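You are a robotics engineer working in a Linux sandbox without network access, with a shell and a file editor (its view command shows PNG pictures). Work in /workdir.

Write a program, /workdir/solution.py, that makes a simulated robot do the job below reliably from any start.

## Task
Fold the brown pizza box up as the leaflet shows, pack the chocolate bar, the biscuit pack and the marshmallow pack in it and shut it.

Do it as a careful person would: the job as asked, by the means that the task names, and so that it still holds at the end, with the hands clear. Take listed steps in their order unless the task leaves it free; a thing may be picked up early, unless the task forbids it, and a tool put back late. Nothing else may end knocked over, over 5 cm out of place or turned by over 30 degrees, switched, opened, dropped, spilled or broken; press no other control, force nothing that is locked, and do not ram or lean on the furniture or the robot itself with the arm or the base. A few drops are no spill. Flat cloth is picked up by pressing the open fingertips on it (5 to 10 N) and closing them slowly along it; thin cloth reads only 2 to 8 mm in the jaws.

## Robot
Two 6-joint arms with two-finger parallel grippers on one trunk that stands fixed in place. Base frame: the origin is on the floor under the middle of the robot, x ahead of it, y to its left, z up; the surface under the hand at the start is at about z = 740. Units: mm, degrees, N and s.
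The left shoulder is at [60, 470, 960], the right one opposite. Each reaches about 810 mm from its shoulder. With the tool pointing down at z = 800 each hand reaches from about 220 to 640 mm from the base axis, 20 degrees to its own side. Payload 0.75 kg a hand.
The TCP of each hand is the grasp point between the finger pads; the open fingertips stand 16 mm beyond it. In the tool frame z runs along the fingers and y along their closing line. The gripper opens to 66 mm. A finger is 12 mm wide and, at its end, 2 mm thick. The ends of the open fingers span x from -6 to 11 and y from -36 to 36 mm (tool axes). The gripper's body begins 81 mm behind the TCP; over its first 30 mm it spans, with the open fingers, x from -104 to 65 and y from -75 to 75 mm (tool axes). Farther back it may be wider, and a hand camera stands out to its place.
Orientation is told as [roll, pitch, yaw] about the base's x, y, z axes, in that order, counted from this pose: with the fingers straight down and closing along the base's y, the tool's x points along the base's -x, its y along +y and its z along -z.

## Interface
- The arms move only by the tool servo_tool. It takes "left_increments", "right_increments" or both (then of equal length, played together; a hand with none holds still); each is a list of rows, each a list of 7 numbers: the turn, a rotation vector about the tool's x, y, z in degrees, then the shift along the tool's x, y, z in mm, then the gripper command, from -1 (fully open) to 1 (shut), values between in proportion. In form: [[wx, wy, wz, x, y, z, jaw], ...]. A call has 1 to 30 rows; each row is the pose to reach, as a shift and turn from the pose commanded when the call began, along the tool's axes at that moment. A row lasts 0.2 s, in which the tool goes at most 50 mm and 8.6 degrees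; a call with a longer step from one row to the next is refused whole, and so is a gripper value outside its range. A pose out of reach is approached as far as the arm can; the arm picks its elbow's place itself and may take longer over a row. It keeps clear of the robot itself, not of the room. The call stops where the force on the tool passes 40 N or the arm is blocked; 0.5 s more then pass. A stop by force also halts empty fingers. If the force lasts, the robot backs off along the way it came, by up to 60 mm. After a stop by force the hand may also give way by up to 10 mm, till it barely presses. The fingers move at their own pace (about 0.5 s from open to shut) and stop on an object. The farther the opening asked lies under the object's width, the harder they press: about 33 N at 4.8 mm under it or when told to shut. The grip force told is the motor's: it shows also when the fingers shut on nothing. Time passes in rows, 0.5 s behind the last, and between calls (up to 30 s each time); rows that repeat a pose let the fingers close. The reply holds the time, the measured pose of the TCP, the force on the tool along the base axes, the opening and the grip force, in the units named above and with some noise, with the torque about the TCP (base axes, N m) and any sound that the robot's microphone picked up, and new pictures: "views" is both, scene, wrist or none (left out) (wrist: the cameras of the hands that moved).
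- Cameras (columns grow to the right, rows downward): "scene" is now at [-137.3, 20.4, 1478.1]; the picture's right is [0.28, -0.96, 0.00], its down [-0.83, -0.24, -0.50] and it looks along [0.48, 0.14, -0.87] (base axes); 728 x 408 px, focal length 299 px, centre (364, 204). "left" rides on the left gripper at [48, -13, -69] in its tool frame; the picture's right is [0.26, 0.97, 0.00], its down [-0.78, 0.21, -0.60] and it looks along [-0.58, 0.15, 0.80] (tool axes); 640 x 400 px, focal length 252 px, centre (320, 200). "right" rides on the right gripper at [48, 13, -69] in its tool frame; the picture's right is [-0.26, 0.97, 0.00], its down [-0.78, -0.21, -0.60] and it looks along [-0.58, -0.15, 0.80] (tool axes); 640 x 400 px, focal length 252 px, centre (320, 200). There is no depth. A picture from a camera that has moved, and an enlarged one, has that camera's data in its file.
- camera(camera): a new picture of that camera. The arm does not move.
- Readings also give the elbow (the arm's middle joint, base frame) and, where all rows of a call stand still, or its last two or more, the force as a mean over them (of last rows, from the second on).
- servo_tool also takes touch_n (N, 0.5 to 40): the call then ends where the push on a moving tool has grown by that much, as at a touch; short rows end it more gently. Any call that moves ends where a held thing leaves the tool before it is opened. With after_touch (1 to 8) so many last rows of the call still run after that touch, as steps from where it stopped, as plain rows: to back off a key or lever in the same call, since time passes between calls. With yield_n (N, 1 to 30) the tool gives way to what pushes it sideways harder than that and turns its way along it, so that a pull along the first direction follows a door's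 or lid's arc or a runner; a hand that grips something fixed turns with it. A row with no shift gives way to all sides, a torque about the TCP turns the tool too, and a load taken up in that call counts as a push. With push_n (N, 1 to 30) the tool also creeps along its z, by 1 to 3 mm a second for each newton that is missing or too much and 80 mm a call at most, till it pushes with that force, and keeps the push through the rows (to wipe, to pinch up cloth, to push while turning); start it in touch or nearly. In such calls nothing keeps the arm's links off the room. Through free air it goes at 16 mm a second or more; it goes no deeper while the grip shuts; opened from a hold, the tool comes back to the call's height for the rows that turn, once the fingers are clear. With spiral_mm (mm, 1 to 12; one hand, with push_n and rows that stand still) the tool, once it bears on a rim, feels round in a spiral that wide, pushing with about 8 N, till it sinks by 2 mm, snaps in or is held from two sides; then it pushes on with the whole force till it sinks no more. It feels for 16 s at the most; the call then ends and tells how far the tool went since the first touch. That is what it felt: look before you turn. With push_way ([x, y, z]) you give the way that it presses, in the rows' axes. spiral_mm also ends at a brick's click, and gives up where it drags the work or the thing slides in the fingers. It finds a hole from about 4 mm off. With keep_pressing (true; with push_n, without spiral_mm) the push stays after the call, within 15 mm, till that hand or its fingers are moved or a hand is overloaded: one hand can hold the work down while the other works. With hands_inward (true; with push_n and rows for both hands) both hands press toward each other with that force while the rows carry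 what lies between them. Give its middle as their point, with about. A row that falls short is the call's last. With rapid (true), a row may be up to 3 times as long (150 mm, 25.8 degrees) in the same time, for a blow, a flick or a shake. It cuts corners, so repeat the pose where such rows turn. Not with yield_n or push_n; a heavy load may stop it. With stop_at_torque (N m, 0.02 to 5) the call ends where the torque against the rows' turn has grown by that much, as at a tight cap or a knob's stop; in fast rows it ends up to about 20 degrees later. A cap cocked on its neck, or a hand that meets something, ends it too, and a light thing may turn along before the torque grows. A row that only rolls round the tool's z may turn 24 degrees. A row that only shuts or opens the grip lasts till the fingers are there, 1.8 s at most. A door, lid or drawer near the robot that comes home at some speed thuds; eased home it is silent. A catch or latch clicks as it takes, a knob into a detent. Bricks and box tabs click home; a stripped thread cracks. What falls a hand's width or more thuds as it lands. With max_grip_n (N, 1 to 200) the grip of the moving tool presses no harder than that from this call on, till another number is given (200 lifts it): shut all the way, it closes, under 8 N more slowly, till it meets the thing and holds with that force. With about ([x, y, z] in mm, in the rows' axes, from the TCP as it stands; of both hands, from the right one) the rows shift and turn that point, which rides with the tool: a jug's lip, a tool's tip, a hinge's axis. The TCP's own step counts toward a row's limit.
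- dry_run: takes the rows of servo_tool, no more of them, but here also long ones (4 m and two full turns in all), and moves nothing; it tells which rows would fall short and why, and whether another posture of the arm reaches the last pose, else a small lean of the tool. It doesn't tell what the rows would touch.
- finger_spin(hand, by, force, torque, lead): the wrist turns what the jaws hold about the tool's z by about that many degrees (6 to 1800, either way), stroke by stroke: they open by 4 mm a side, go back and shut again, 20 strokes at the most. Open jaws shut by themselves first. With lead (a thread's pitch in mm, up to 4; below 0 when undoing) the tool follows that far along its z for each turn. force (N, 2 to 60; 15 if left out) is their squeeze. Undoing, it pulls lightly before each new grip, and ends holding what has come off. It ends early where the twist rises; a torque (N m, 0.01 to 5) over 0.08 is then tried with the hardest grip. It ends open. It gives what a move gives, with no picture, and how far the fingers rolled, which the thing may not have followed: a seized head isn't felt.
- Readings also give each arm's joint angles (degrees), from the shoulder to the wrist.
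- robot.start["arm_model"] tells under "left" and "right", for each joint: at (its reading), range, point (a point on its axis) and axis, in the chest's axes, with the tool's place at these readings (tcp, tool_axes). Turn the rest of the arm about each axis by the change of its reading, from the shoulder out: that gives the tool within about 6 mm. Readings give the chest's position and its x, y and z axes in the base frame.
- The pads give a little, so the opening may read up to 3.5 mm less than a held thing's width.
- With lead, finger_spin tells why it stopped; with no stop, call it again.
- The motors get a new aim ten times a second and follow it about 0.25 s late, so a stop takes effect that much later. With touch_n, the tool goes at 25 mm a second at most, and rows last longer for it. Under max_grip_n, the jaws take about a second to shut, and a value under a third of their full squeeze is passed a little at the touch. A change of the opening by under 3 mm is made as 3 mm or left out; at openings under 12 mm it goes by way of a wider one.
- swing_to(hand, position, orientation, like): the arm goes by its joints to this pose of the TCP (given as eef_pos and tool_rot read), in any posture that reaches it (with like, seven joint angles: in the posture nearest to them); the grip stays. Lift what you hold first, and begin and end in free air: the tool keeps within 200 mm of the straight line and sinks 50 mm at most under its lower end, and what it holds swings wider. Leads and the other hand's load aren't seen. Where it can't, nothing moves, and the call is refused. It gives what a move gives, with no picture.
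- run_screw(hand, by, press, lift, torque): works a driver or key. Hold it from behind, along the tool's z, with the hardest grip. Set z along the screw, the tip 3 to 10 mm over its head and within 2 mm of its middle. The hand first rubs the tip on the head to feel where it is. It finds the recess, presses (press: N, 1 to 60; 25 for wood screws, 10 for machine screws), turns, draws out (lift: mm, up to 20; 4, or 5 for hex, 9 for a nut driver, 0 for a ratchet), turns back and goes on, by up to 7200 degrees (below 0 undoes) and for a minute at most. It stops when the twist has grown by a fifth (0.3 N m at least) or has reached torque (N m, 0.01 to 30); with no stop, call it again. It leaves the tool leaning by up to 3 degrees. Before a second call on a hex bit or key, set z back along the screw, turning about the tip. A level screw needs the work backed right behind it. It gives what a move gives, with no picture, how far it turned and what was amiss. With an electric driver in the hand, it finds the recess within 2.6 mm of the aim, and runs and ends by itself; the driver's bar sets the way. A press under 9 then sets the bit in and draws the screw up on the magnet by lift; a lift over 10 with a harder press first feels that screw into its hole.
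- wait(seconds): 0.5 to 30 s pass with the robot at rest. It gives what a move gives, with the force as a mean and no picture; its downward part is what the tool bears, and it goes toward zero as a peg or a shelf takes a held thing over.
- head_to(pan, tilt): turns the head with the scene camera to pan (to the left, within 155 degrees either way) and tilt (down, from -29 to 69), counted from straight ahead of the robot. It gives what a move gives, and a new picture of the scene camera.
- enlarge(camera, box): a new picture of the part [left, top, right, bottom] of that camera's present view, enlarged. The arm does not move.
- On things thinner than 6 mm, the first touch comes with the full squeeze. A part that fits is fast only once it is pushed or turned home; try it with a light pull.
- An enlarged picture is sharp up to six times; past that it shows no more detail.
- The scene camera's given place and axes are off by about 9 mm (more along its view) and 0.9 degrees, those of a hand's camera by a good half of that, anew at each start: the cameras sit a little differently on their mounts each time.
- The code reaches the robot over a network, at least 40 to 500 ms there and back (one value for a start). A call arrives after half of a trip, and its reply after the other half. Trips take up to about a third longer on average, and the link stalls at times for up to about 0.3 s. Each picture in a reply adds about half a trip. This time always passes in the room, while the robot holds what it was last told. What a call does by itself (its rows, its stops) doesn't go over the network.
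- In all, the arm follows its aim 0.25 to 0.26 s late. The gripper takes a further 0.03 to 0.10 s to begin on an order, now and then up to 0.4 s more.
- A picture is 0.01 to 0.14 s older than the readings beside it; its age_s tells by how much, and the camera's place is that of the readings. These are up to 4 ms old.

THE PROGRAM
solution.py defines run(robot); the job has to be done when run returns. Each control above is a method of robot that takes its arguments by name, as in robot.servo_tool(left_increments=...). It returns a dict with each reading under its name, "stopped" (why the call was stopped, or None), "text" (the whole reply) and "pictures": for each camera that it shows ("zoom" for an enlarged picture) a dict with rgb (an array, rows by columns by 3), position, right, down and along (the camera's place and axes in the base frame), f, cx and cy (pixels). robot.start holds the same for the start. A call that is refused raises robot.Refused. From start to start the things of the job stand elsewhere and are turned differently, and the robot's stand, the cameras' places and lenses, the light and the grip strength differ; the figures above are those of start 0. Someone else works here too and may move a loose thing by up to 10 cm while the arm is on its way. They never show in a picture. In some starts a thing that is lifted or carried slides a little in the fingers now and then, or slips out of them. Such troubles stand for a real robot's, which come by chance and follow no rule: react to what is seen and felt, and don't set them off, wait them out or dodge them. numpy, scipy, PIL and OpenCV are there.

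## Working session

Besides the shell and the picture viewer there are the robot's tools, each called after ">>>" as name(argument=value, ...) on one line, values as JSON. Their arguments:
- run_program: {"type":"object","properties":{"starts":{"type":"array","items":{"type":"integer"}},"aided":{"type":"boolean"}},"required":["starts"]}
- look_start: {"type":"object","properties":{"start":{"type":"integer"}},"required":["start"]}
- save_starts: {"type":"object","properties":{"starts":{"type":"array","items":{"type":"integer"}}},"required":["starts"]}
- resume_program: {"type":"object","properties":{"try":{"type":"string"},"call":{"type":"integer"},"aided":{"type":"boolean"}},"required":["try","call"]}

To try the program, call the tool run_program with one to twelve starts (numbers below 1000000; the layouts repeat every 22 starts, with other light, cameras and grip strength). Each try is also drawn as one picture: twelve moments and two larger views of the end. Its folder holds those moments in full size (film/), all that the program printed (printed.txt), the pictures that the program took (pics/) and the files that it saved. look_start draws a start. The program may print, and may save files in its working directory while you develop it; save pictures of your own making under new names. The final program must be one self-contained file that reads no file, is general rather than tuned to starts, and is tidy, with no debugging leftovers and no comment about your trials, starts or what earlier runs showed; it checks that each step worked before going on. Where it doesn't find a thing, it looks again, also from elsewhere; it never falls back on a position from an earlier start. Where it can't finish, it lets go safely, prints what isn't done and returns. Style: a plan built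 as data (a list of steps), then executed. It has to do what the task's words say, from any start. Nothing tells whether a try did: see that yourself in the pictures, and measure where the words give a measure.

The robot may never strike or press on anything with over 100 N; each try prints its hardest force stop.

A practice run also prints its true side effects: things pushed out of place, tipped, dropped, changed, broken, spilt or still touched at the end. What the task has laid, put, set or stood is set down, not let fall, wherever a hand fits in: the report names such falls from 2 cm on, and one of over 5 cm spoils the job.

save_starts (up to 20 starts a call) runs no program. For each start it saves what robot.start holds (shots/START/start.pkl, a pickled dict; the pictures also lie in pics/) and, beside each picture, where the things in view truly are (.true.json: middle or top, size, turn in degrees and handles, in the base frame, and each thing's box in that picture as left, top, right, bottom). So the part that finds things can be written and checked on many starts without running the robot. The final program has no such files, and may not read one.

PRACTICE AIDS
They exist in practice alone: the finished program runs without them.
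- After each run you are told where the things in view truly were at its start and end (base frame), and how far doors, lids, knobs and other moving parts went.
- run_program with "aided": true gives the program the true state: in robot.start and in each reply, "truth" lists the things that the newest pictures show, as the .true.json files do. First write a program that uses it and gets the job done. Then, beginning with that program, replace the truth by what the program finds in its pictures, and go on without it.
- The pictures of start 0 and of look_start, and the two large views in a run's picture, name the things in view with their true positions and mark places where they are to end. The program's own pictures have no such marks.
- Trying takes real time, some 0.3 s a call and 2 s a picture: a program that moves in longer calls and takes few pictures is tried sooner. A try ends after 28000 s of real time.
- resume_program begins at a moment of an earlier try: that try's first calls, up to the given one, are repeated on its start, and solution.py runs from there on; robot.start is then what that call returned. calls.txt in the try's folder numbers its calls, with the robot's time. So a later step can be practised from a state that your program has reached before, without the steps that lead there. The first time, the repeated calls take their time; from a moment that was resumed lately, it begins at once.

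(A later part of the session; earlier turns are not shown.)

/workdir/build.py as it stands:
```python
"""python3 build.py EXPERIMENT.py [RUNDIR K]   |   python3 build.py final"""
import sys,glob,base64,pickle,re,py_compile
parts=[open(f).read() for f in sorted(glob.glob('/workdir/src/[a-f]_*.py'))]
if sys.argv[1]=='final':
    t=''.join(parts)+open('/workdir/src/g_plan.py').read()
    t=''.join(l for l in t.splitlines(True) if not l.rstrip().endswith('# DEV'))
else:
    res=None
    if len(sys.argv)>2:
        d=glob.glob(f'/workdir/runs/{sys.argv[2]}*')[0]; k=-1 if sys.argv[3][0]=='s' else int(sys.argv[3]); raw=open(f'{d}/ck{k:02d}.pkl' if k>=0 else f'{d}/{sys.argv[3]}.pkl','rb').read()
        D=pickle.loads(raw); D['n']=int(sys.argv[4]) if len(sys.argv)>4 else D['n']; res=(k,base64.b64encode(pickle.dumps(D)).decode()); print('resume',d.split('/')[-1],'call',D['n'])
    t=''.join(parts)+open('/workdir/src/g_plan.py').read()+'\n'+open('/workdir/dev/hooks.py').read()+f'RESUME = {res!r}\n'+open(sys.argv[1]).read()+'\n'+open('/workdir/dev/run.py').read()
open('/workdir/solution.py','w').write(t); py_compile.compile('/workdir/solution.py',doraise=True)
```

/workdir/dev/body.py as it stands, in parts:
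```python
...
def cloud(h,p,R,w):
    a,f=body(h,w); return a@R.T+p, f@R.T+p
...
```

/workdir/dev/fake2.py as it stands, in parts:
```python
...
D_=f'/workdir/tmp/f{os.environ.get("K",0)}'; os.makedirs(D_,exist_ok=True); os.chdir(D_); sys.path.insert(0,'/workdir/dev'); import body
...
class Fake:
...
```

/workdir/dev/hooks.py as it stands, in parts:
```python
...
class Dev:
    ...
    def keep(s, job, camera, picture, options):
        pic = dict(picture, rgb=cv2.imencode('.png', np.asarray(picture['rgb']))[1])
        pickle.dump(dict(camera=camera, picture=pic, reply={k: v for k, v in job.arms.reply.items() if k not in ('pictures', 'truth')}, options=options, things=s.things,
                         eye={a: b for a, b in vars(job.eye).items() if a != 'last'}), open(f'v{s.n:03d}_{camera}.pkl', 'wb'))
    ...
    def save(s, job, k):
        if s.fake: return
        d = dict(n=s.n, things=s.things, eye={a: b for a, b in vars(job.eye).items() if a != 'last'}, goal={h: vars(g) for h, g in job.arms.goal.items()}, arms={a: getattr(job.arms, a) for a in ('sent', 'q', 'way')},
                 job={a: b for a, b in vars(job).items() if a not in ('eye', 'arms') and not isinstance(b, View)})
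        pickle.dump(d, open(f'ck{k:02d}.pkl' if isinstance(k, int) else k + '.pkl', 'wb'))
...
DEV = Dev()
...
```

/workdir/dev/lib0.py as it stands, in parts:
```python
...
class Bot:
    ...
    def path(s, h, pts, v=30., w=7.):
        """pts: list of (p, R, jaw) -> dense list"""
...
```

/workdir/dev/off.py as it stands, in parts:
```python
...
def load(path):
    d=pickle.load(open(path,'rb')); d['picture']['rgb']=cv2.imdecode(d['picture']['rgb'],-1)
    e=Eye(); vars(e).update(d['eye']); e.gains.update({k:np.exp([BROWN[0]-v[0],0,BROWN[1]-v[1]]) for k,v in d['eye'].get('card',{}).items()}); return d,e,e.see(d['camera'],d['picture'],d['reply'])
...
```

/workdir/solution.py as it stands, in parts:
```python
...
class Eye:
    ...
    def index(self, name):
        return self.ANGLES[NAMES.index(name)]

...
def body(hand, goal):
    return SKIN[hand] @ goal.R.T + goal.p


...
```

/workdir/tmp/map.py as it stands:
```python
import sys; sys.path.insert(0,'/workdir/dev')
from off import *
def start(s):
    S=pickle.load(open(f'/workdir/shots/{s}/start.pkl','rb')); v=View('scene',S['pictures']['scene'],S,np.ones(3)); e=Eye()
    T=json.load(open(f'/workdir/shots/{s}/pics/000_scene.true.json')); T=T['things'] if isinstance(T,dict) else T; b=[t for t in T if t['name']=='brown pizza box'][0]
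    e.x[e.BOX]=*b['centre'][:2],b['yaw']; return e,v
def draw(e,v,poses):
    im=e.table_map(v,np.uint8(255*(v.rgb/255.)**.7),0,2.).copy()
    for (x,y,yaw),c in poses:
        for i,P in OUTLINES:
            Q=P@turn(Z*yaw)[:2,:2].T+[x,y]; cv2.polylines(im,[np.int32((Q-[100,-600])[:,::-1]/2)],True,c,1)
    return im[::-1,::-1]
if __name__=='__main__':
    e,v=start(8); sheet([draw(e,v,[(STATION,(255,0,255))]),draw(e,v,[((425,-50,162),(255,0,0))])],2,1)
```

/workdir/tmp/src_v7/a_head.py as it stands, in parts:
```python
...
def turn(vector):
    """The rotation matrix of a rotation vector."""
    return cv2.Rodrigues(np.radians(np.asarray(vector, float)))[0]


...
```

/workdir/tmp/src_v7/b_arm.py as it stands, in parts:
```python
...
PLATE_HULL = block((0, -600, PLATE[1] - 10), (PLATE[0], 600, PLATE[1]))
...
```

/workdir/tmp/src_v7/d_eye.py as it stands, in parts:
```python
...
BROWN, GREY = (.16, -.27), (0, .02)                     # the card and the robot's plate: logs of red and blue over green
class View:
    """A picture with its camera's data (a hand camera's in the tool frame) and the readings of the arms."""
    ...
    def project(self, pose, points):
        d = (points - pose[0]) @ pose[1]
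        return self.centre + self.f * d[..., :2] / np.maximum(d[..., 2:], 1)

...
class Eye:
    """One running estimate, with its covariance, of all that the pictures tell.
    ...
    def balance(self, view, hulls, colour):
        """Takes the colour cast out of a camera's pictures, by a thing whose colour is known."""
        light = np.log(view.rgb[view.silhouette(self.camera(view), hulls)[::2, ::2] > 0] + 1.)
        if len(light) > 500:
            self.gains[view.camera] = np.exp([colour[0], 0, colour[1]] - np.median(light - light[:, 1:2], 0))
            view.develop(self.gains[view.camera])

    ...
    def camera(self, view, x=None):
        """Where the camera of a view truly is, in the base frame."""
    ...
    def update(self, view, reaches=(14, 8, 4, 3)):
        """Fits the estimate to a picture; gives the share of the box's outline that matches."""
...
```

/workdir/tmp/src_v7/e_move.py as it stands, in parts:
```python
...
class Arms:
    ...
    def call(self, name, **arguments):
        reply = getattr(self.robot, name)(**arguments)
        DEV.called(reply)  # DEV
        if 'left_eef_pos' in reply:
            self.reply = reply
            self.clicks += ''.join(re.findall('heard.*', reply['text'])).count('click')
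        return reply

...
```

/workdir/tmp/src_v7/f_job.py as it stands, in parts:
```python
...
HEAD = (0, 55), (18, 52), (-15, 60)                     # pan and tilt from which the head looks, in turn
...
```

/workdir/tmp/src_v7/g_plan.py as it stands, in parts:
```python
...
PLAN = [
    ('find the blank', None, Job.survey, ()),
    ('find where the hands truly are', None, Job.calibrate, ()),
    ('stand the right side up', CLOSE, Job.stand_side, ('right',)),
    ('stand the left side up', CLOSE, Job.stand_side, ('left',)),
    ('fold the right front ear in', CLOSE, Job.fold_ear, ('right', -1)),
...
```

View /workdir/runs/089_start71/film.png

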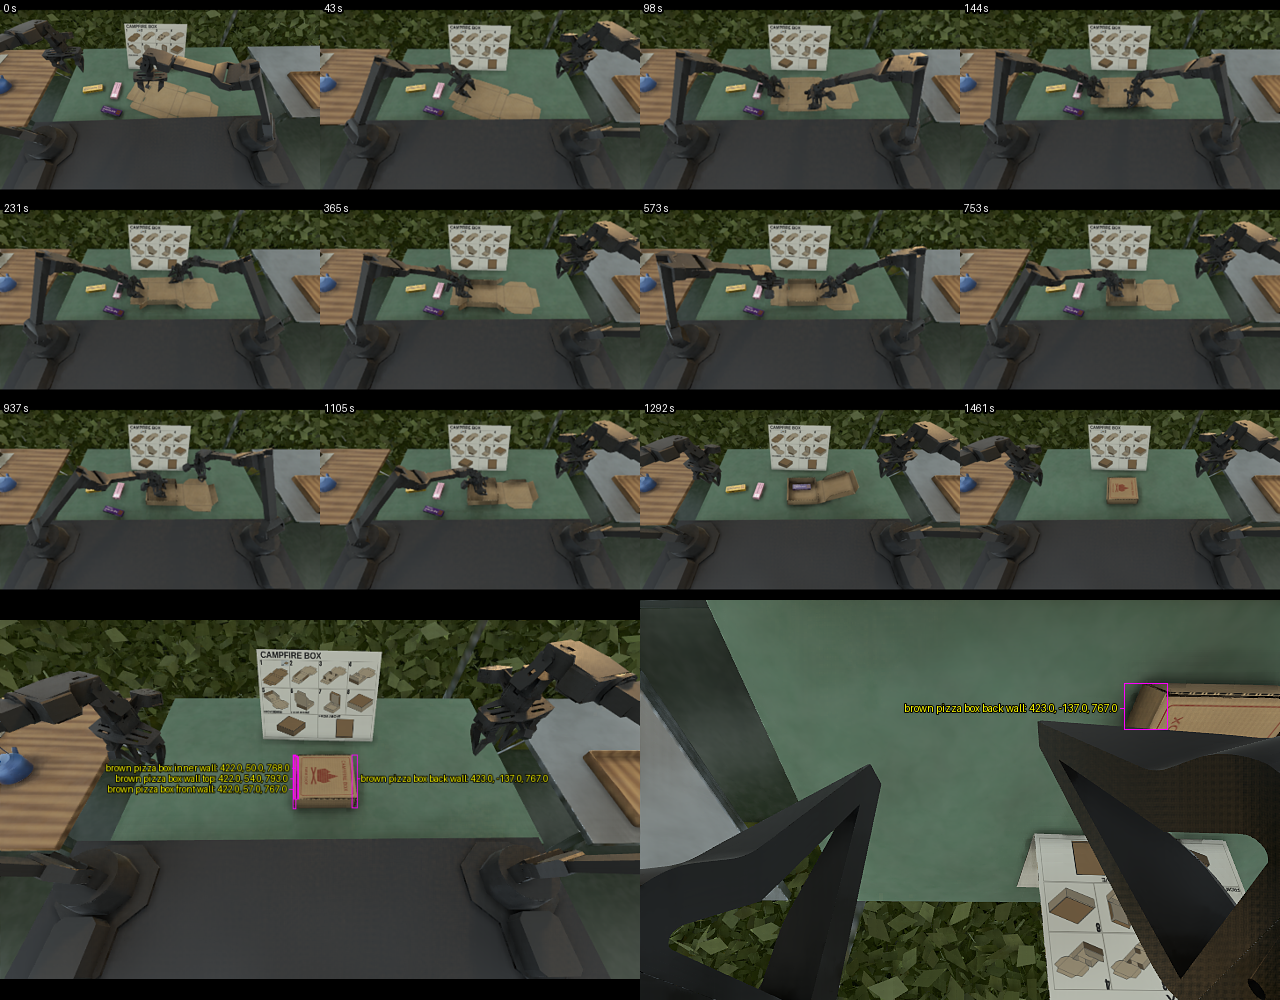

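```bash
cd /workdir; ./L 089_start47 290 310 150; echo; ./L 089_start83 405 435 150 | grep -v stage; echo; ./L 089_start71 395 445 150 | grep -v stage
```

```text
292 hold [0. 5. -8.7] l [-32 24 3] [33 23 3] F [2 -1 23] w 65.8 g 0.0
300 seat -1.8 -32 r [4 386 -1] [4 320 1] F [-2 -1 18] w 65.9 g 0.1 flap 0.0
302 stage r [5 371 6] [5 323 1] F [5 2 22] w 48.6 g 12.0 flap 9.3
303 stage r [5 370 10] [5 323 1] F [5 2 25] w 48.2 g 12.9 flap 15.3
304 stage r [5 369 14] [5 323 2] F [7 2 26] w 47.7 g 11.5 flap 21.5
305 stage r [5 368 18] [5 323 1] F [8 4 27] w 47.5 g 12.8 flap 27.5
306 stage r [6 361 27] [5 330 2] F [7 6 16] w 39.8 g 12.6 flap 42.2
307 rolled r [0 385 28] [0 319 28] F [-4 -1 -2] w 65.7 g 0.0 flap 17.2
308 pried box [418.6 -47.5 178.8] 1.0 [417.0, -47.0, 741.0] 179.0 0 flap 17~2/17 rbe 84~2/84 lbe 84~1/84
309 STOP stopped in row 10 (left hand): the force on the tool passed its limit at 40 N (the readings are from after the stop); th
309 TROUBLE perform raise_back take pinch move Stopped: a move ended early: stopped in row 10 (left hand): the force on the tool passed its limit at 4
309 exc l [-34 25 3] [32 24 3] F [-2 3 0] w 65.9 g 0.0
309 exc r [-2 366 17] [-2 351 17] F [0 0 1] w 14.8 g 4.8
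309 box [418.6 -47.5 178.8] 1.0 [417.0, -47.0, 741.0] 179.0 0 flap 17~2/33 rbe 84~2/84 lbe 84~1/84

410 seat -2.3 -43 r [79 273 2] [145 273 -1] F [-3 -1 20] w 65.9 g 0.0 rw 0.1
417 rolled r [77 272 28] [143 272 28] F [-3 -2 -2] w 65.8 g 0.1 rw 17.7
425 seat -2.3 -38 r [79 272 2] [145 272 -1] F [-2 0 19] w 65.9 g 0.8 rw 17.7
432 rolled r [78 272 28] [144 272 28] F [-4 -1 -3] w 65.9 g 0.1 rw 29.5
433 pried box [421.8 -40.2 181.1] 0.9 [418.0, -41.0, 741.0] 181.0 0 flap 54~0/52 rbe 83~2/84 rw 28~1/30 lbe 85~1/85 lw 96~0/92
434 STOP stopped in row 11 (left hand): the force on the tool passed its limit at 40 N (the readings are from after the stop); th
434 TROUBLE perform stand_wing stand take pinch move Stopped: a move ended early: stopped in row 11 (left hand): the force on the tool passed its limi
434 exc l [-33 24 3] [32 23 3] F [-4 4 1] w 65.9 g 0.1
434 exc r [103 272 19] [115 272 18] F [2 1 8] w 12.2 g 7.0
434 box [421.8 -40.2 181.1] 0.9 [417.0, -40.0, 742.0] 181.0 0 flap 54~0/52 rbe 83~2/84 rw 28~1/54 lbe 85~1/85 lw 96~0/92

401 seat -1.3 -36 r [-142 272 -1] [-76 272 0] F [-9 -3 21] w 65.3 g 0.0 lw 12.3
408 rolled r [-143 272 27] [-77 272 27] F [5 2 1] w 65.9 g 0.1 lw 25.4
418 seat -1.3 -38 r [-141 270 -2] [-76 270 0] F [-6 -3 20] w 65.1 g 0.0 lw 25.4
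425 rolled r [-143 272 29] [-77 272 29] F [5 3 1] w 65.9 g 0.2 lw 35.4
426 pried box [413.3 -40.2 176.8] 0.88 [411.0, -39.0, 741.0] 177.0 0 back 3~1/3 lid -2~1/-2 flap 52~1/52 rbe 83~2/83 lbe 85~1/84 lw 34~2/35
427 pinched r [-90 272 32] [-88 272 32] F [-9 -4 -4] w 1.9 g 33.0 lw 88.9
431 bent 130 r [-65 275 23] [-63 275 22] F [0 0 0] w 1.9 g 32.8 lw 123.4
433 bent 164 r [-56 276 12] [-51 276 9] F [1 2 20] w 6.5 g 11.1 lw 142.0
434 excess 0.6 r [-56 276 12] [-51 276 9] F [1 2 20] w 6.5 g 11.1 lw 142.1
436 held r [-56 276 12] [-51 276 8] F [2 1 17] w 7.0 g 11.4 lw 142.9
438 bent 125 r [-67 273 24] [-64 273 22] F [0 1 0] w 2.7 g 7.8 lw 121.3
440 bent 102 r [-79 272 31] [-77 272 31] F [2 1 0] w 1.9 g 33.0 lw 99.1
443 gauge left wing 86.1 0.14 96.9 84.4
443 TROUBLE perform stand_wing stand Failed: the left wing does not stay upright
443 exc l [149 -382 238] [130 -445 237] F [0 1 0] w 65.6 g 0.0
443 exc r [77 395 293] [100 333 293] F [-3 -1 1] w 65.9 g 0.1
443 box [409.4 -41.1 176.2] 0.85 [407.0, -40.0, 741.0] 176.0 0 back 4~1/3 lid -4~2/-2 flap 52~1/52 rbe 83~2/83 lbe 85~1/84 lw 86~3/84
```

```bash
cd /workdir; cat dev/fake2.py; cat dev/off.py | head -40
```

```text
"""kinematics-only stand-in: python3 dev/fake2.py START..  (reach, step size, clearance, python errors of solution.py)"""
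import sys,os,pickle,json,numpy as np
D_=f'/workdir/tmp/f{os.environ.get("K",0)}'; os.makedirs(D_,exist_ok=True); os.chdir(D_); sys.path.insert(0,'/workdir/dev'); import body
from scipy.spatial.transform import Rotation as Rot
from scipy.spatial import cKDTree
class Fake:
    class Refused(Exception): pass
    def __init__(s,n,G):
        s.worst={}; s.G=G; s.start=pickle.load(open(f'/workdir/shots/{n}/start.pkl','rb')); d={}
        for c in ['scene','left','right']:
            for x in json.load(open(f'/workdir/shots/{n}/pics/000_{c}.true.json'))['things']: d[x['name']]=x
        s.things=d; b=d['brown pizza box']; s.fake_box=eval(os.environ['BOX']) if 'BOX' in os.environ else [*b['centre'][:2],b['yaw']%360]
        s.st=dict(s.start,left_grasp_force=10,right_grasp_force=10); s.n=0; s.w={'left':66,'right':66}; s.P={h:G['read_pose'](s.st,h) for h in s.w}; s.rows=0; s.pics=0; s.msgs=[]
    def resume(s,job):
        for h in s.w: s.P[h]=job.arms.sent[h]=(job.arms.goal[h].p,job.arms.goal[h].R); s.w[h]=job.arms.goal[h].width
        job.eye.x[:30]=0
    def chk(s,h,p,R):
        G=s.G; q=G['joints_of'](h,p,R); D=np.linalg.norm(p-199.8*R[:,2]-G['SHOULDER'][h]); bad=[]
        k=getattr(G['DEV'],'step',0); m=max((min(603-D,(70-q[1]-78.8)*3),h[0]+'f'),(q[4]*2,h[0]+'p'),((175-abs(q[3]))/2,h[0]+'r'),((175-abs(q[5]))/2,h[0]+'6'),key=lambda v:-v[0]); s.worst[k]=min(s.worst.get(k,(999,)),m)
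        if D>592: bad.append(f'far{D:.0f}')
        if q[4]<8 or q[4]>125: bad.append('pitch')
        if q[1]+78.8>67: bad.append(f'sh{q[1]+78.8:.0f}')
        if abs(q[3])>170 or abs(q[5])>172: bad.append(f'roll{q[3]:.0f},{q[4]:.0f},{q[5]:.0f}')
        p0,R0=s.P[h]
        if np.linalg.norm(p-p0)>49.5 or np.linalg.norm(G['turn_of'](R@R0.T))>8.55: bad.append('STEP')
        o=G['OTHER'][h]; A=body.cloud(h,p,R,s.w[h])
        if np.linalg.norm(p-s.P[o][0])<400:
            d=body.clearance(A,body.cloud(o,*s.P[o],s.w[o]))
            if d<15: bad.append(f'hands{d:.0f}'); os.environ.get('V') and print(s.n,h,round(d),p.round(),R[:,0].round(1),s.P[o][0].round(),s.P[o][1][:,0].round(1))
        if A[0][:,2].min()<745: bad.append(f'table{A[0][:,2].min():.0f}')
        Q=np.vstack(A); s.worst[k]=min(s.worst[k],(np.maximum(Q[:,0]-170,Q[:,2]-880).min(),h[0]+'P'))
        if ((Q[:,0]<178)&(Q[:,2]<895)).any(): bad.append('plate')
        s.P[h]=(p,R); s.st[h+'_eef_pos']=list(p); s.st[h+'_tool_rot']=list(Rot.from_matrix(R@G['DOWN']).as_euler('xyz',degrees=True)); s.st[h+'_grip_width']=s.w[h]
        return f'{s.n}{h[0]}:{",".join(bad)}' if bad else None
    def out(s):
        r=dict(s.st); r['pictures']=dict(s.start['pictures']); r['pictures']['zoom']=r['pictures']['scene']; return r
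    def servo_tool(s,**k):
        s.n+=1; s.n=s.G['DEV'].n+1; P=dict(s.P); ms={}; s.pics+=bool(k.get('views'))
        n=len(k.get('left_increments') or k['right_increments']); s.rows+=n
        for i in range(n):
            for h in ('left','right'):
                if h+'_increments' in k:
                    r=k[h+'_increments'][i]; p,R=P[h]; s.w[h]=max(2,33*(1-r[6])); m=s.chk(h,p+R@r[3:6],R@Rot.from_rotvec(np.radians(r[:3])).as_matrix())
                    if m: ms.setdefault(h,[]).append(m)
        for m in ms.values(): s.msgs.append(m[len(m)//2])
        return s.out()
    def __getattr__(s,name):
        def f(**k): s.n+=1; s.pics+=1; return s.out()
        return f
for n in (sys.argv[1:] if sys.argv[1]!='all' else range(22)):
    G={'__name__':'x'}; exec(compile(open('/workdir/solution.py').read(),'solution.py','exec'),G)
    f=Fake(int(n),G); G['run'](f); os.environ.get('W') and (print(' '.join(f'{k}:{v[0]:.0f}{v[1]}' for k,v in f.worst.items() if v[0]<25)) or sys.exit()); print('start',n,'calls',f.n,'pics',f.pics,'s',f.rows//5,' '.join(f.msgs[:14]),len(f.msgs) or '')
"""offline vision: from off import *"""
import glob,pickle,json,sys,os,numpy as np,cv2
G={}
def reload():
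    t=''.join(open(f).read() for f in sorted(glob.glob('/workdir/src/[a-f]_*.py')))+open('/workdir/dev/hooks.py').read().replace("open('log.txt', 'w')","open('/dev/null', 'w')")
    exec(compile(t,'src','exec'),G); globals().update({k:v for k,v in G.items() if not k.startswith('__')})
reload()
def load(path):
    d=pickle.load(open(path,'rb')); d['picture']['rgb']=cv2.imdecode(d['picture']['rgb'],-1)
    e=Eye(); vars(e).update(d['eye']); e.gains.update({k:np.exp([BROWN[0]-v[0],0,BROWN[1]-v[1]]) for k,v in d['eye'].get('card',{}).items()}); return d,e,e.see(d['camera'],d['picture'],d['reply'])
def views(run): return sorted(glob.glob(f'/workdir/runs/{run}*/v[0-9]*.pkl'))
def overlay(e):
    view,x,goal,miss=e.last; im=np.uint8(255*(view.rgb/255.)**.7).copy(); pose,fr=e.scene(view,x); im[view.hidden[::2,::2]>0,2]|=64
    for i,P in OUTLINES:
        Q=np.c_[P,np.full(len(P),1.5)]@fr[0][i].T+fr[1][i]
        if ((Q-pose[0])@pose[1][:,2]>10).all(): cv2.polylines(im,[np.int32(view.project(pose,Q)*4)],True,(255,0,255),1,cv2.LINE_AA,2)
    for u,m in zip(goal,miss): cv2.circle(im,tuple(np.int32(u+.5).tolist()),1,(255,255,0) if abs(m)<1.5 else (255,0,0),-1)
    return im
def sheet(ims,cols,scale=1,path='/workdir/tmp/a.png'):
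    h,w=max(i.shape[0] for i in ims),max(i.shape[1] for i in ims); S=np.zeros((h*-(-len(ims)//cols),w*cols,3),np.uint8)
    for k,i in enumerate(ims): S[k//cols*h:k//cols*h+i.shape[0],k%cols*w:k%cols*w+i.shape[1]]=i
    cv2.imwrite(path,cv2.resize(S,None,fx=scale,fy=scale,interpolation=cv2.INTER_AREA)[:,:,::-1])
```

```bash
cd /workdir; python3 - <<'EOF'
from PIL import Image
a=Image.open('shots/8/pics/000_scene.png').crop((300,80,560,280)).resize((1040,800),Image.LANCZOS)
b=Image.open('shots/8/pics/000_right.png'); c=Image.open('shots/8/pics/000_left.png')
m=Image.new('RGB',(1680,800)); m.paste(a,(0,0)); m.paste(b,(1040,0)); m.paste(c,(1040,400)); m.save('tmp/a.png')
EOF
```

```text
(no output)
```

View /workdir/tmp/a.png

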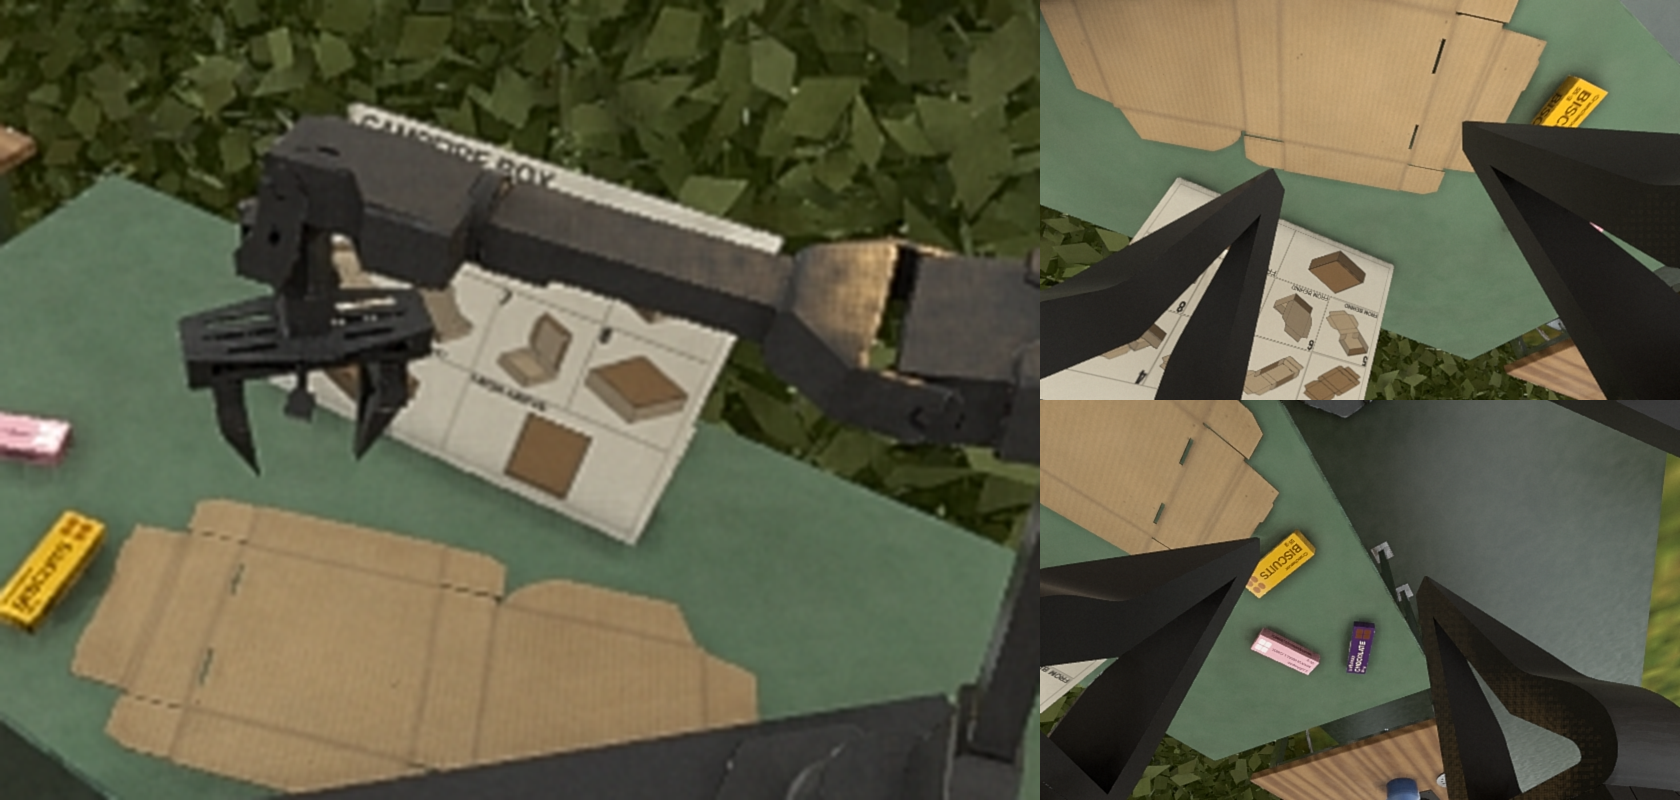

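```bash
cd /workdir; cat > tmp/leaf.py <<'EOF'
import sys; sys.path.insert(0,'/workdir/dev')
from off import *
from scipy.optimize import least_squares
S=pickle.load(open('/workdir/shots/8/start.pkl','rb')); v=View('scene',S['pictures']['scene'],S,np.ones(3)); e=Eye(); cam=e.camera(v)
px=np.array([(635,543),(262,385),(352,103),(783,240)])/4+[300,80]-.5
def corners(x):
    a=np.array([x[0],x[1],740]); d=turn(Z*x[2])@X; n=turn(Z*(x[2]-90))@X; up=np.sin(np.radians(x[5]))*n+np.cos(np.radians(x[5]))*Z
    return np.array([a,a+x[3]*d,a+x[3]*d+x[4]*up,a+x[4]*up])
r=least_squares(lambda x:(v.project(cam,corners(x))-px).ravel(),[415,-470,45,400,300,15]); print(r.x,r.fun); print(corners(r.x))
# box check
from scipy.optimize import least_squares
def tab(p): return least_squares(lambda x:v.project(cam,np.array([[x[0],x[1],740.]]))[0]-(np.array(p)/4+[300,80]-.5),[400,0]).x
print('table corners',tab((110,172)),tab((1010,548)),tab((0,705)),tab((135,800)), tab((0,240)))
print('blank corner seen',tab((195,503)),tab((680,603)),'true',np.array([[-141.1,-132],[-130.5,306.5]])@turn(Z*155)[:2,:2].T+[353,-161])
EOF
python3 tmp/leaf.py; cat dev/body.py
```

```text
[ 406.4 -463.4   48.1  419.2  297.5   33.1] [ 0.1  0.6  0.2 -0.5 -0.1  0.4 -0.2 -0.5]
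[[ 406.4 -463.4  740. ]
 [ 686.2 -151.3  740. ]
 [ 807.2 -259.8  989.2]
 [ 527.4 -571.9  989.2]]
table corners [1138.3  -13.5] [ 347.3 -812.3] [329.9 131. ] [228.3  26.1] [1001.6  134.6]
blank corner seen [525.6 -57.1] [ 337.3 -476.6] true [[ 536.7 -101. ]
 [ 341.7 -493.9]]
import numpy as np
from scipy.spatial import cKDTree
def _box(lo,hi,s=12):
    g=[np.linspace(a,b,max(2,int((b-a)/s)+1)) for a,b in zip(lo,hi)]
    P=np.stack(np.meshgrid(*g),-1).reshape(-1,3)
    return P[((P==lo)|(P==hi)).any(1)]
def body(h,w):
    sg=-1 if h=='left' else 1
    P=[_box([-32,-75,-115],[28,75,-81]),_box([-30,-28,-225],[32,28,-115]),_box([-108,-24,-150],[-60,24,-98]),_box([-62,-12,-150],[-30,12,-125]),_box([30,sg*13-10,-90],[66,sg*13+10,-62])]
    F=[]
    for s in (-1,1):
        for d in np.arange(0,98,6.):
            t=min(2+d*.36,25); x0=-4-min(d*.33,22); x1=8+min(d*.42,27)
            for x in np.linspace(x0,x1,2+int(d/20)):
                for y in (0,t): F.append([x,s*(w/2+y),16-d])
    return np.vstack(P),np.array(F)
def cloud(h,p,R,w):
    a,f=body(h,w); return a@R.T+p, f@R.T+p
def clearance(A,Bc):
    return cKDTree(np.vstack(A)).query(np.vstack(Bc))[0].min()
```

```bash
cd /workdir; cat > tmp/leaf.py <<'EOF'
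import sys; sys.path.insert(0,'/workdir/dev'); sys.path.insert(0,'/workdir/tmp')
from off import *
from map import start
from scipy.optimize import least_squares
e,v=start(8); e.balance(v,[PLATE_HULL],GREY); print(e.update(v,(14,8,4,3,2)), e.x[:6]); cam=e.camera(v)
px=np.array([(635,543),(262,385),(352,103),(783,240)])/4+[300,80]-.5
def corners(x):
    a=np.array([x[0],x[1],740]); d=turn(Z*x[2])@X; n=turn(Z*(x[2]-90))@X; up=np.sin(np.radians(x[5]))*n+np.cos(np.radians(x[5]))*Z
    return np.array([a,a+x[3]*d,a+x[3]*d+x[4]*up,a+x[4]*up])
r=least_squares(lambda x:(v.project(cam,corners(x))-px).ravel(),[415,-470,45,400,300,15]); print(r.x,r.fun); print(corners(r.x))
def tab(p): return least_squares(lambda x:v.project(cam,np.array([[x[0],x[1],740.]]))[0]-(np.array(p)/4+[300,80]-.5),[400,0]).x
print('table corners',tab((110,172)),tab((1010,548)),tab((0,705)),tab((135,800)), tab((0,240)))
print('blank corner seen',tab((680,603)),'true',np.array([[-130.5,306.5]])@turn(Z*155)[:2,:2].T+[353,-161])
EOF
python3 tmp/leaf.py
```

```text
0.9918478260869565 [ 2.7 -2.  -4.   0.5  0.7  0.1]
[ 414.1 -486.    47.7  425.2  302.2   32.4] [ 0.1  0.6  0.2 -0.5 -0.1  0.4 -0.2 -0.5]
[[ 414.1 -486.   740. ]
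 [ 700.  -171.3  740. ]
 [ 819.9 -280.2  995.1]
 [ 533.9 -594.9  995.1]]
table corners [1163.5  -36.2] [ 352.1 -843.1] [338.5 117.9] [235.2  13.1] [1022.4  115.5]
blank corner seen [ 343.3 -498.4] true [[ 341.7 -493.9]]
```

```bash
cd /workdir; cat > dev/fake8.py <<'EOF'
"""python3 dev/fake8.py x y yaw : reach and leaflet/table-edge clearance in layout 8 with that station"""
import sys,os,re
st=[float(a) for a in sys.argv[1:4]]; sys.argv=sys.argv[:1]+['8']; os.environ['K']='8_%d'%os.getpid()
src=open('/workdir/dev/fake2.py').read(); exec(src[:src.index('for n in (sys.argv')])
A=np.array([413,-482,740.]); d=np.array([.674,.738,0]); n=np.array([-.738,.674,0]); up=-n*np.sin(np.radians(32))+[0,0,np.cos(np.radians(32))]; N=np.cross(d,up); N*=np.sign(N@n)
def leaf(Q):
    Q=Q-A; a,b,c=Q@d,Q@up,Q@N; out=np.hypot(np.maximum(0,np.maximum(-a,a-420)),np.maximum(0,np.maximum(-b,b-297)))
    return np.where(out>0,np.hypot(out,c),c).min()
chk=Fake.chk; L={}
def chk2(s,h,p,R):
    m=chk(s,h,p,R); k=getattr(s.G['DEV'],'step',0); Q=np.vstack(body.cloud(h,p,R,s.w[h])); L[k]=min(L.get(k,(999,)),(leaf(Q),h[0],s.n))
    low=Q[Q[:,2]<746]
    if len(low): L[k+.5]=min(L.get(k+.5,(999,)),(((low[:,0]-220-low[:,1])/1.414).min(),'edge',s.n))
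    return m
Fake.chk=chk2
G={'__name__':'x'}; exec(compile(open('/workdir/solution.py').read(),'solution.py','exec'),G)
if st: G['STATION'][:]=st
f=Fake(8,G)
if st: f.fake_box=st
import shutil; G['run'](f); shutil.rmtree(D_)
s=G['STATION']; T=G['turn'](G['Z']*s[2]); card=leaf(np.vstack([np.c_[P,0*P[:,0]] for i,P in G['OUTLINES']])@T.T+[s[0],s[1],742])
print(st,'card %.0f'%(card/.85),'| reach',' '.join(f'{k}:{v[0]:.0f}{v[1]}' for k,v in f.worst.items() if v[0]<20),'| leaf',' '.join(f'{k}:{v[0]:.0f}{v[1]}@{v[2]}' for k,v in L.items() if v[0]<25),'|',' '.join(f.msgs[:8]))
EOF
nproc; for s in "418 -44 182" "418 -15 176" "418 5 182" "425 -20 172" "410 0 180" "430 -10 170"; do python3 dev/fake8.py $s & done; wait
```

```text
2
[418.0, -15.0, 176.0] card 22 | reach 2:16r6 9:13rf 10:-1rr 12:17r6 13:-6rf 15:19lf 16:11lp 17:17r6 | leaf 8.5:10edge@202 11:18r@300 | 282r:pitch 284r:pitch 287r:roll-177,22,25 289r:roll177,23,31 291r:roll177,23,31 292r:pitch 425r:far609,pitch 426r:far609,pitch
[430.0, -10.0, 170.0] card 37 | reach 6:19rP 7:-4lf 8:20r6 9:-18rf 10:-1rr 12:18rP 13:-25rf 14:6lf 15:11lf 16:11lp 17:16r6 | leaf  | 181l:far595 183l:far595,sh71 184l:far595,sh71 186l:far595,sh71 187l:far595,sh71 189l:far595,sh71 191l:far595,sh71 230r:far619,sh73
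[410.0, 0.0, 180.0] card 28 | reach 3:8rf 9:15rP 10:-1r6 11:20l6 12:20l6 13:-10rf 16:11lp 17:19r6 | leaf 2.5:22edge@56 3.5:22edge@118 8.5:-17edge@203 | 74r:far593 76r:sh67 97r:sh67 284r:pitch 286r:pitch 289r:roll176,19,29 291r:roll-175,17,20 293r:pitch
[418.0, 5.0, 182.0] card 16 | reach 3:11rr 9:16rf 10:-1rr 11:19l6 12:19l6 13:-15rf 16:11lp | leaf 2.5:22edge@56 3.5:22edge@118 8.5:-21edge@203 11:20r@302 | 284r:pitch 286r:pitch 289r:roll-171,14,13 291r:roll177,15,25 293r:pitch 294r:pitch 427r:far618,pitch 428r:far618,pitch
[425.0, -20.0, 172.0] card 26 | reach 3:18rf 5:20l6 6:18rP 7:4lf 9:-6rf 10:-1rr 13:-11rf 14:6lf 16:11lp 17:16r6 | leaf 11:20r@299 | 183l:sh69 184l:sh69 186l:sh69 187l:sh69 189l:sh69 191l:sh69 231r:far601,sh69 232r:far602,sh72
[418.0, -44.0, 182.0] card -19 | reach 1:19r6 3:12rf 6:16l6 8:18lf 10:19l6 11:19l6 12:19l6 13:11r6 14:8lf 15:15lf 16:11lp 17:19r6 | leaf 8.5:14edge@203 10:-11r@285 11:-9r@300 17:22r@484 | 443l:far594 445l:far593 448l:far595 465l:pitch 467l:pitch
```

```bash
cd /workdir; cat > dev/x90.py <<'EOF'
def dump(job):
    for k,(pan,tilt) in enumerate(HEAD):
        r = job.arms.call('head_to', pan=pan, tilt=tilt); DEV.keep(job, 'scene', r['pictures']['scene'], {})
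PLAN[:] = PLAN[:2] + [('dump', None, dump, ())]
EOF
python3 build.py dev/x90.py; ls runs/089_start47/pics | head -5; ls runs/089_start47/v00*
```

```text
000_left.json
000_left.png
000_right.json
000_right.png
000_scene.json
runs/089_start47/v004_scene.pkl
runs/089_start47/v005_left.pkl
runs/089_start47/v005_right.pkl
runs/089_start47/v006_left.pkl
runs/089_start47/v006_right.pkl
runs/089_start47/v007_left.pkl
runs/089_start47/v007_right.pkl
runs/089_start47/v008_left.pkl
runs/089_start47/v008_right.pkl
runs/089_start47/v009_left.pkl
runs/089_start47/v009_right.pkl
```

>>> run_program(starts=[30,52,74], aided=true)

```text
start 30: the program ran to its end; ended at 41 s after 14 calls; force stops 0; side effects: none; picture: runs/090_start30/film.png
truly, at the start (base frame, mm): brown pizza box middle [353.0, -161.0, 741.0], turned 155.0 degrees; chocolate bar middle [606.0, 248.0, 748.0], turned -171.0 degrees; brown pizza box inside top [352.0, -163.0, 743.0], turned 155.0 degrees; biscuit pack middle [466.0, 71.0, 751.0], turned -35.0 degrees; marshmallow pack middle [650.0, 111.0, 751.0], turned -110.0 degrees; brown pizza box right side middle [247.0, -112.0, 741.0], turned to 0.0 degrees (shut 90.0, open 0.0); brown pizza box back wall middle [302.0, -272.0, 741.0], turned to -0.0 degrees (shut 90.0, open 0.0); brown pizza box right front ear middle [298.0, -1.0, 741.0], turned to -0.0 degrees (shut 90.0, open 0.0); brown pizza box inner wall middle [428.0, 2.0, 741.0], turned to -0.0 degrees (shut 90.0, open 0.0); brown pizza box left side middle [460.0, -210.0, 741.0], turned to 0.0 degrees (shut 90.0, open 0.0); brown pizza box front wall middle [404.0, -50.0, 741.0], turned to -0.0 degrees (shut 90.0, open 0.0); brown pizza box wall top middle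 [416.0, -24.0, 741.0], turned to -0.0 degrees (shut 90.0, open 0.0); brown pizza box left back ear middle [408.0, -321.0, 741.0], turned to 0.0 degrees (shut 90.0, open 0.0); brown pizza box left front ear middle [511.0, -99.0, 741.0], turned to -0.0 degrees (shut 90.0, open 0.0); brown pizza box lid middle [253.0, -379.0, 741.0], turned to 0.0 degrees (shut 90.0, open 0.0); brown pizza box left lid wing middle [349.0, -427.0, 741.0], turned to 0.0 degrees (shut 90.0, open 0.0)
truly, at the end (base frame, mm): brown pizza box middle [353.0, -161.0, 741.0], turned 155.0 degrees; chocolate bar middle [606.0, 248.0, 748.0], turned -171.0 degrees; brown pizza box inside top [352.0, -163.0, 743.0], turned 155.0 degrees; biscuit pack middle [466.0, 71.0, 751.0], turned -35.0 degrees; marshmallow pack middle [650.0, 111.0, 751.0], turned -110.0 degrees; brown pizza box lid middle [253.0, -379.0, 741.0], turned to 0.0 degrees (shut 90.0, open 0.0); brown pizza box left lid wing middle [349.0, -427.0, 741.0], turned to 0.0 degrees (shut 90.0, open 0.0); brown pizza box lid flap middle [206.0, -481.0, 741.0], turned to 0.0 degrees (shut 90.0, open 0.0); brown pizza box back wall middle [302.0, -272.0, 741.0], turned to -0.0 degrees (shut 90.0, open 0.0); brown pizza box left back ear middle [408.0, -321.0, 741.0], turned to 0.0 degrees (shut 90.0, open 0.0); brown pizza box right back ear middle [196.0, -223.0, 741.0], turned to 0.0 degrees (shut 90.0, open 0.0); box leaflet middle [628.0, -396.0, 873.0], turned -133.0 degrees; brown pizza box left side middle [460.0, -210.0, 741.0], turned to 0.0 degrees (shut 90.0, open 0.0); brown pizza box right side middle [247.0, -112.0, 741.0], turned to 0.0 degrees (shut 90.0, open 0.0)
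truly, parts that move: brown pizza box right side turns from 90 (shut) to 0 (open) degrees: 0 at the start, 0 to 0 on the way, 0 at the end; brown pizza box back wall turns from 90 (shut) to 0 (open) degrees: -0 at the start, -0 to -0 on the way, -0 at the end; brown pizza box right front ear turns from 90 (shut) to 0 (open) degrees: -0 at the start, -0 to -0 on the way, -0 at the end; brown pizza box inner wall turns from 90 (shut) to 0 (open) degrees: -0 at the start, -0 to -0 on the way, -0 at the end; brown pizza box left side turns from 90 (shut) to 0 (open) degrees: 0 at the start, 0 to 0 on the way, 0 at the end; brown pizza box front wall turns from 90 (shut) to 0 (open) degrees: -0 at the start, -0 to -0 on the way, -0 at the end; brown pizza box wall top turns from 90 (shut) to 0 (open) degrees: -0 at the start, -0 to -0 on the way, -0 at the end; brown pizza box left back ear turns from 90 (shut) to 0 (open) degrees: 0 at the start, 0 to 0 on the way, 0 at the end

start 52: the program ran to its end; ended at 45 s after 14 calls; force stops 0; side effects: none; picture: runs/090_start52/film.png
truly, at the start (base frame, mm): brown pizza box middle [353.0, -161.0, 741.0], turned 155.0 degrees; chocolate bar middle [606.0, 248.0, 748.0], turned -171.0 degrees; brown pizza box inside top [352.0, -163.0, 743.0], turned 155.0 degrees; biscuit pack middle [466.0, 71.0, 751.0], turned -35.0 degrees; marshmallow pack middle [650.0, 111.0, 751.0], turned -110.0 degrees; brown pizza box inner wall middle [428.0, 2.0, 741.0], turned to -0.0 degrees (shut 90.0, open 0.0); brown pizza box right front ear middle [298.0, -1.0, 741.0], turned to -0.0 degrees (shut 90.0, open 0.0); brown pizza box wall top middle [416.0, -24.0, 741.0], turned to -0.0 degrees (shut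 90.0, open 0.0); brown pizza box right side middle [247.0, -112.0, 741.0], turned to 0.0 degrees (shut 90.0, open 0.0); brown pizza box front wall middle [404.0, -50.0, 741.0], turned to -0.0 degrees (shut 90.0, open 0.0); brown pizza box right back ear middle [196.0, -223.0, 741.0], turned to 0.0 degrees (shut 90.0, open 0.0); brown pizza box back wall middle [302.0, -272.0, 741.0], turned to -0.0 degrees (shut 90.0, open 0.0); brown pizza box left side middle [460.0, -210.0, 741.0], turned to 0.0 degrees (shut 90.0, open 0.0); brown pizza box left front ear middle [511.0, -99.0, 741.0], turned to -0.0 degrees (shut 90.0, open 0.0); brown pizza box left back ear middle [409.0, -321.0, 741.0], turned to 0.0 degrees (shut 90.0, open 0.0); brown pizza box right lid wing middle [154.0, -337.0, 741.0], turned to 0.0 degrees (shut 90.0, open 0.0)
truly, at the end (base frame, mm): brown pizza box middle [353.0, -161.0, 741.0], turned 155.0 degrees; chocolate bar middle [606.0, 248.0, 748.0], turned -171.0 degrees; brown pizza box inside top [352.0, -163.0, 743.0], turned 155.0 degrees; biscuit pack middle [466.0, 71.0, 751.0], turned -35.0 degrees; marshmallow pack middle [650.0, 111.0, 751.0], turned -110.0 degrees; brown pizza box lid middle [253.0, -379.0, 741.0], turned to 0.0 degrees (shut 90.0, open 0.0); brown pizza box left lid wing middle [349.0, -427.0, 741.0], turned to 0.0 degrees (shut 90.0, open 0.0); brown pizza box lid flap middle [206.0, -481.0, 741.0], turned to 0.0 degrees (shut 90.0, open 0.0); brown pizza box back wall middle [302.0, -272.0, 741.0], turned to -0.0 degrees (shut 90.0, open 0.0); brown pizza box left back ear middle [409.0, -321.0, 741.0], turned to 0.0 degrees (shut 90.0, open 0.0); brown pizza box right back ear middle [196.0, -223.0, 741.0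], turned to 0.0 degrees (shut 90.0, open 0.0); box leaflet middle [628.0, -396.0, 873.0], turned -133.0 degrees; brown pizza box left side middle [460.0, -210.0, 741.0], turned to 0.0 degrees (shut 90.0, open 0.0); brown pizza box right side middle [247.0, -112.0, 741.0], turned to 0.0 degrees (shut 90.0, open 0.0)
truly, parts that move: brown pizza box inner wall turns from 90 (shut) to 0 (open) degrees: -0 at the start, -0 to -0 on the way, -0 at the end; brown pizza box right front ear turns from 90 (shut) to 0 (open) degrees: -0 at the start, -0 to -0 on the way, -0 at the end; brown pizza box wall top turns from 90 (shut) to 0 (open) degrees: -0 at the start, -0 to -0 on the way, -0 at the end; brown pizza box right side turns from 90 (shut) to 0 (open) degrees: 0 at the start, 0 to 0 on the way, 0 at the end; brown pizza box front wall turns from 90 (shut) to 0 (open) degrees: -0 at the start, -0 to -0 on the way, -0 at the end; brown pizza box right back ear turns from 90 (shut) to 0 (open) degrees: 0 at the start, 0 to 0 on the way, 0 at the end; brown pizza box back wall turns from 90 (shut) to 0 (open) degrees: -0 at the start, -0 to -0 on the way, -0 at the end; brown pizza box left side turns from 90 (shut) to 0 (open) degrees: 0 at the start, 0 to 0 on the way, 0 at the end

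start 74: the program ran to its end; ended at 39 s after 14 calls; force stops 0; side effects: none; picture: runs/090_start74/film.png
truly, at the start (base frame, mm): brown pizza box middle [353.0, -161.0, 741.0], turned 155.0 degrees; chocolate bar middle [606.0, 248.0, 748.0], turned -171.0 degrees; brown pizza box inside top [352.0, -163.0, 743.0], turned 155.0 degrees; biscuit pack middle [466.0, 71.0, 751.0], turned -35.0 degrees; marshmallow pack middle [650.0, 111.0, 751.0], turned -110.0 degrees; brown pizza box right front ear middle [298.0, -1.0, 741.0], turned to -0.0 degrees (shut 90.0, open 0.0); brown pizza box inner wall middle [428.0, 2.0, 741.0], turned to -0.0 degrees (shut 90.0, open 0.0); brown pizza box wall top middle [416.0, -24.0, 741.0], turned to -0.0 degrees (shut 90.0, open 0.0); brown pizza box front wall middle [404.0, -50.0, 741.0], turned to -0.0 degrees (shut 90.0, open 0.0); brown pizza box right side middle [247.0, -112.0, 741.0], turned to 0.0 degrees (shut 90.0, open 0.0); brown pizza box back wall middle [302.0, -272.0, 741.0], turned to -0.0 degrees (shut 90.0, open 0.0); brown pizza box left side middle [460.0, -210.0, 741.0], turned to 0.0 degrees (shut 90.0, open 0.0); brown pizza box left back ear middle [408.0, -321.0, 741.0], turned to 0.0 degrees (shut 90.0, open 0.0); brown pizza box left front ear middle [511.0, -99.0, 741.0], turned to -0.0 degrees (shut 90.0, open 0.0); brown pizza box lid middle [253.0, -379.0, 741.0], turned to 0.0 degrees (shut 90.0, open 0.0); brown pizza box left lid wing middle [349.0, -427.0, 741.0], turned to 0.0 degrees (shut 90.0, open 0.0)
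truly, at the end (base frame, mm): brown pizza box middle [353.0, -161.0, 741.0], turned 155.0 degrees; chocolate bar middle [606.0, 248.0, 748.0], turned -171.0 degrees; brown pizza box inside top [352.0, -163.0, 743.0], turned 155.0 degrees; biscuit pack middle [466.0, 71.0, 751.0], turned -35.0 degrees; marshmallow pack middle [650.0, 111.0, 751.0], turned -110.0 degrees; brown pizza box left lid wing middle [349.0, -427.0, 741.0], turned to 0.0 degrees (shut 90.0, open 0.0); brown pizza box lid middle [253.0, -379.0, 741.0], turned to 0.0 degrees (shut 90.0, open 0.0); brown pizza box lid flap middle [206.0, -481.0, 741.0], turned to 0.0 degrees (shut 90.0, open 0.0); brown pizza box back wall middle [302.0, -272.0, 741.0], turned to -0.0 degrees (shut 90.0, open 0.0); brown pizza box left back ear middle [408.0, -321.0, 741.0], turned to 0.0 degrees (shut 90.0, open 0.0); brown pizza box right back ear middle [196.0, -223.0, 741.0], turned to 0.0 degrees (shut 90.0, open 0.0); box leaflet middle [628.0, -396.0, 873.0], turned -133.0 degrees; brown pizza box left side middle [460.0, -210.0, 741.0], turned to 0.0 degrees (shut 90.0, open 0.0); brown pizza box right side middle [247.0, -112.0, 741.0], turned to 0.0 degrees (shut 90.0, open 0.0)
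truly, parts that move: brown pizza box right front ear turns from 90 (shut) to 0 (open) degrees: -0 at the start, -0 to -0 on the way, -0 at the end; brown pizza box inner wall turns from 90 (shut) to 0 (open) degrees: -0 at the start, -0 to -0 on the way, -0 at the end; brown pizza box wall top turns from 90 (shut) to 0 (open) degrees: -0 at the start, -0 to -0 on the way, -0 at the end; brown pizza box front wall turns from 90 (shut) to 0 (open) degrees: -0 at the start, -0 to -0 on the way, -0 at the end; brown pizza box right side turns from 90 (shut) to 0 (open) degrees: 0 at the start, 0 to 0 on the way, 0 at the end; brown pizza box back wall turns from 90 (shut) to 0 (open) degrees: -0 at the start, -0 to -0 on the way, -0 at the end; brown pizza box left side turns from 90 (shut) to 0 (open) degrees: 0 at the start, 0 to 0 on the way, 0 at the end; brown pizza box left back ear turns from 90 (shut) to 0 (open) degrees: 0 at the start, 0 to 0 on the way, 0 at the end
```

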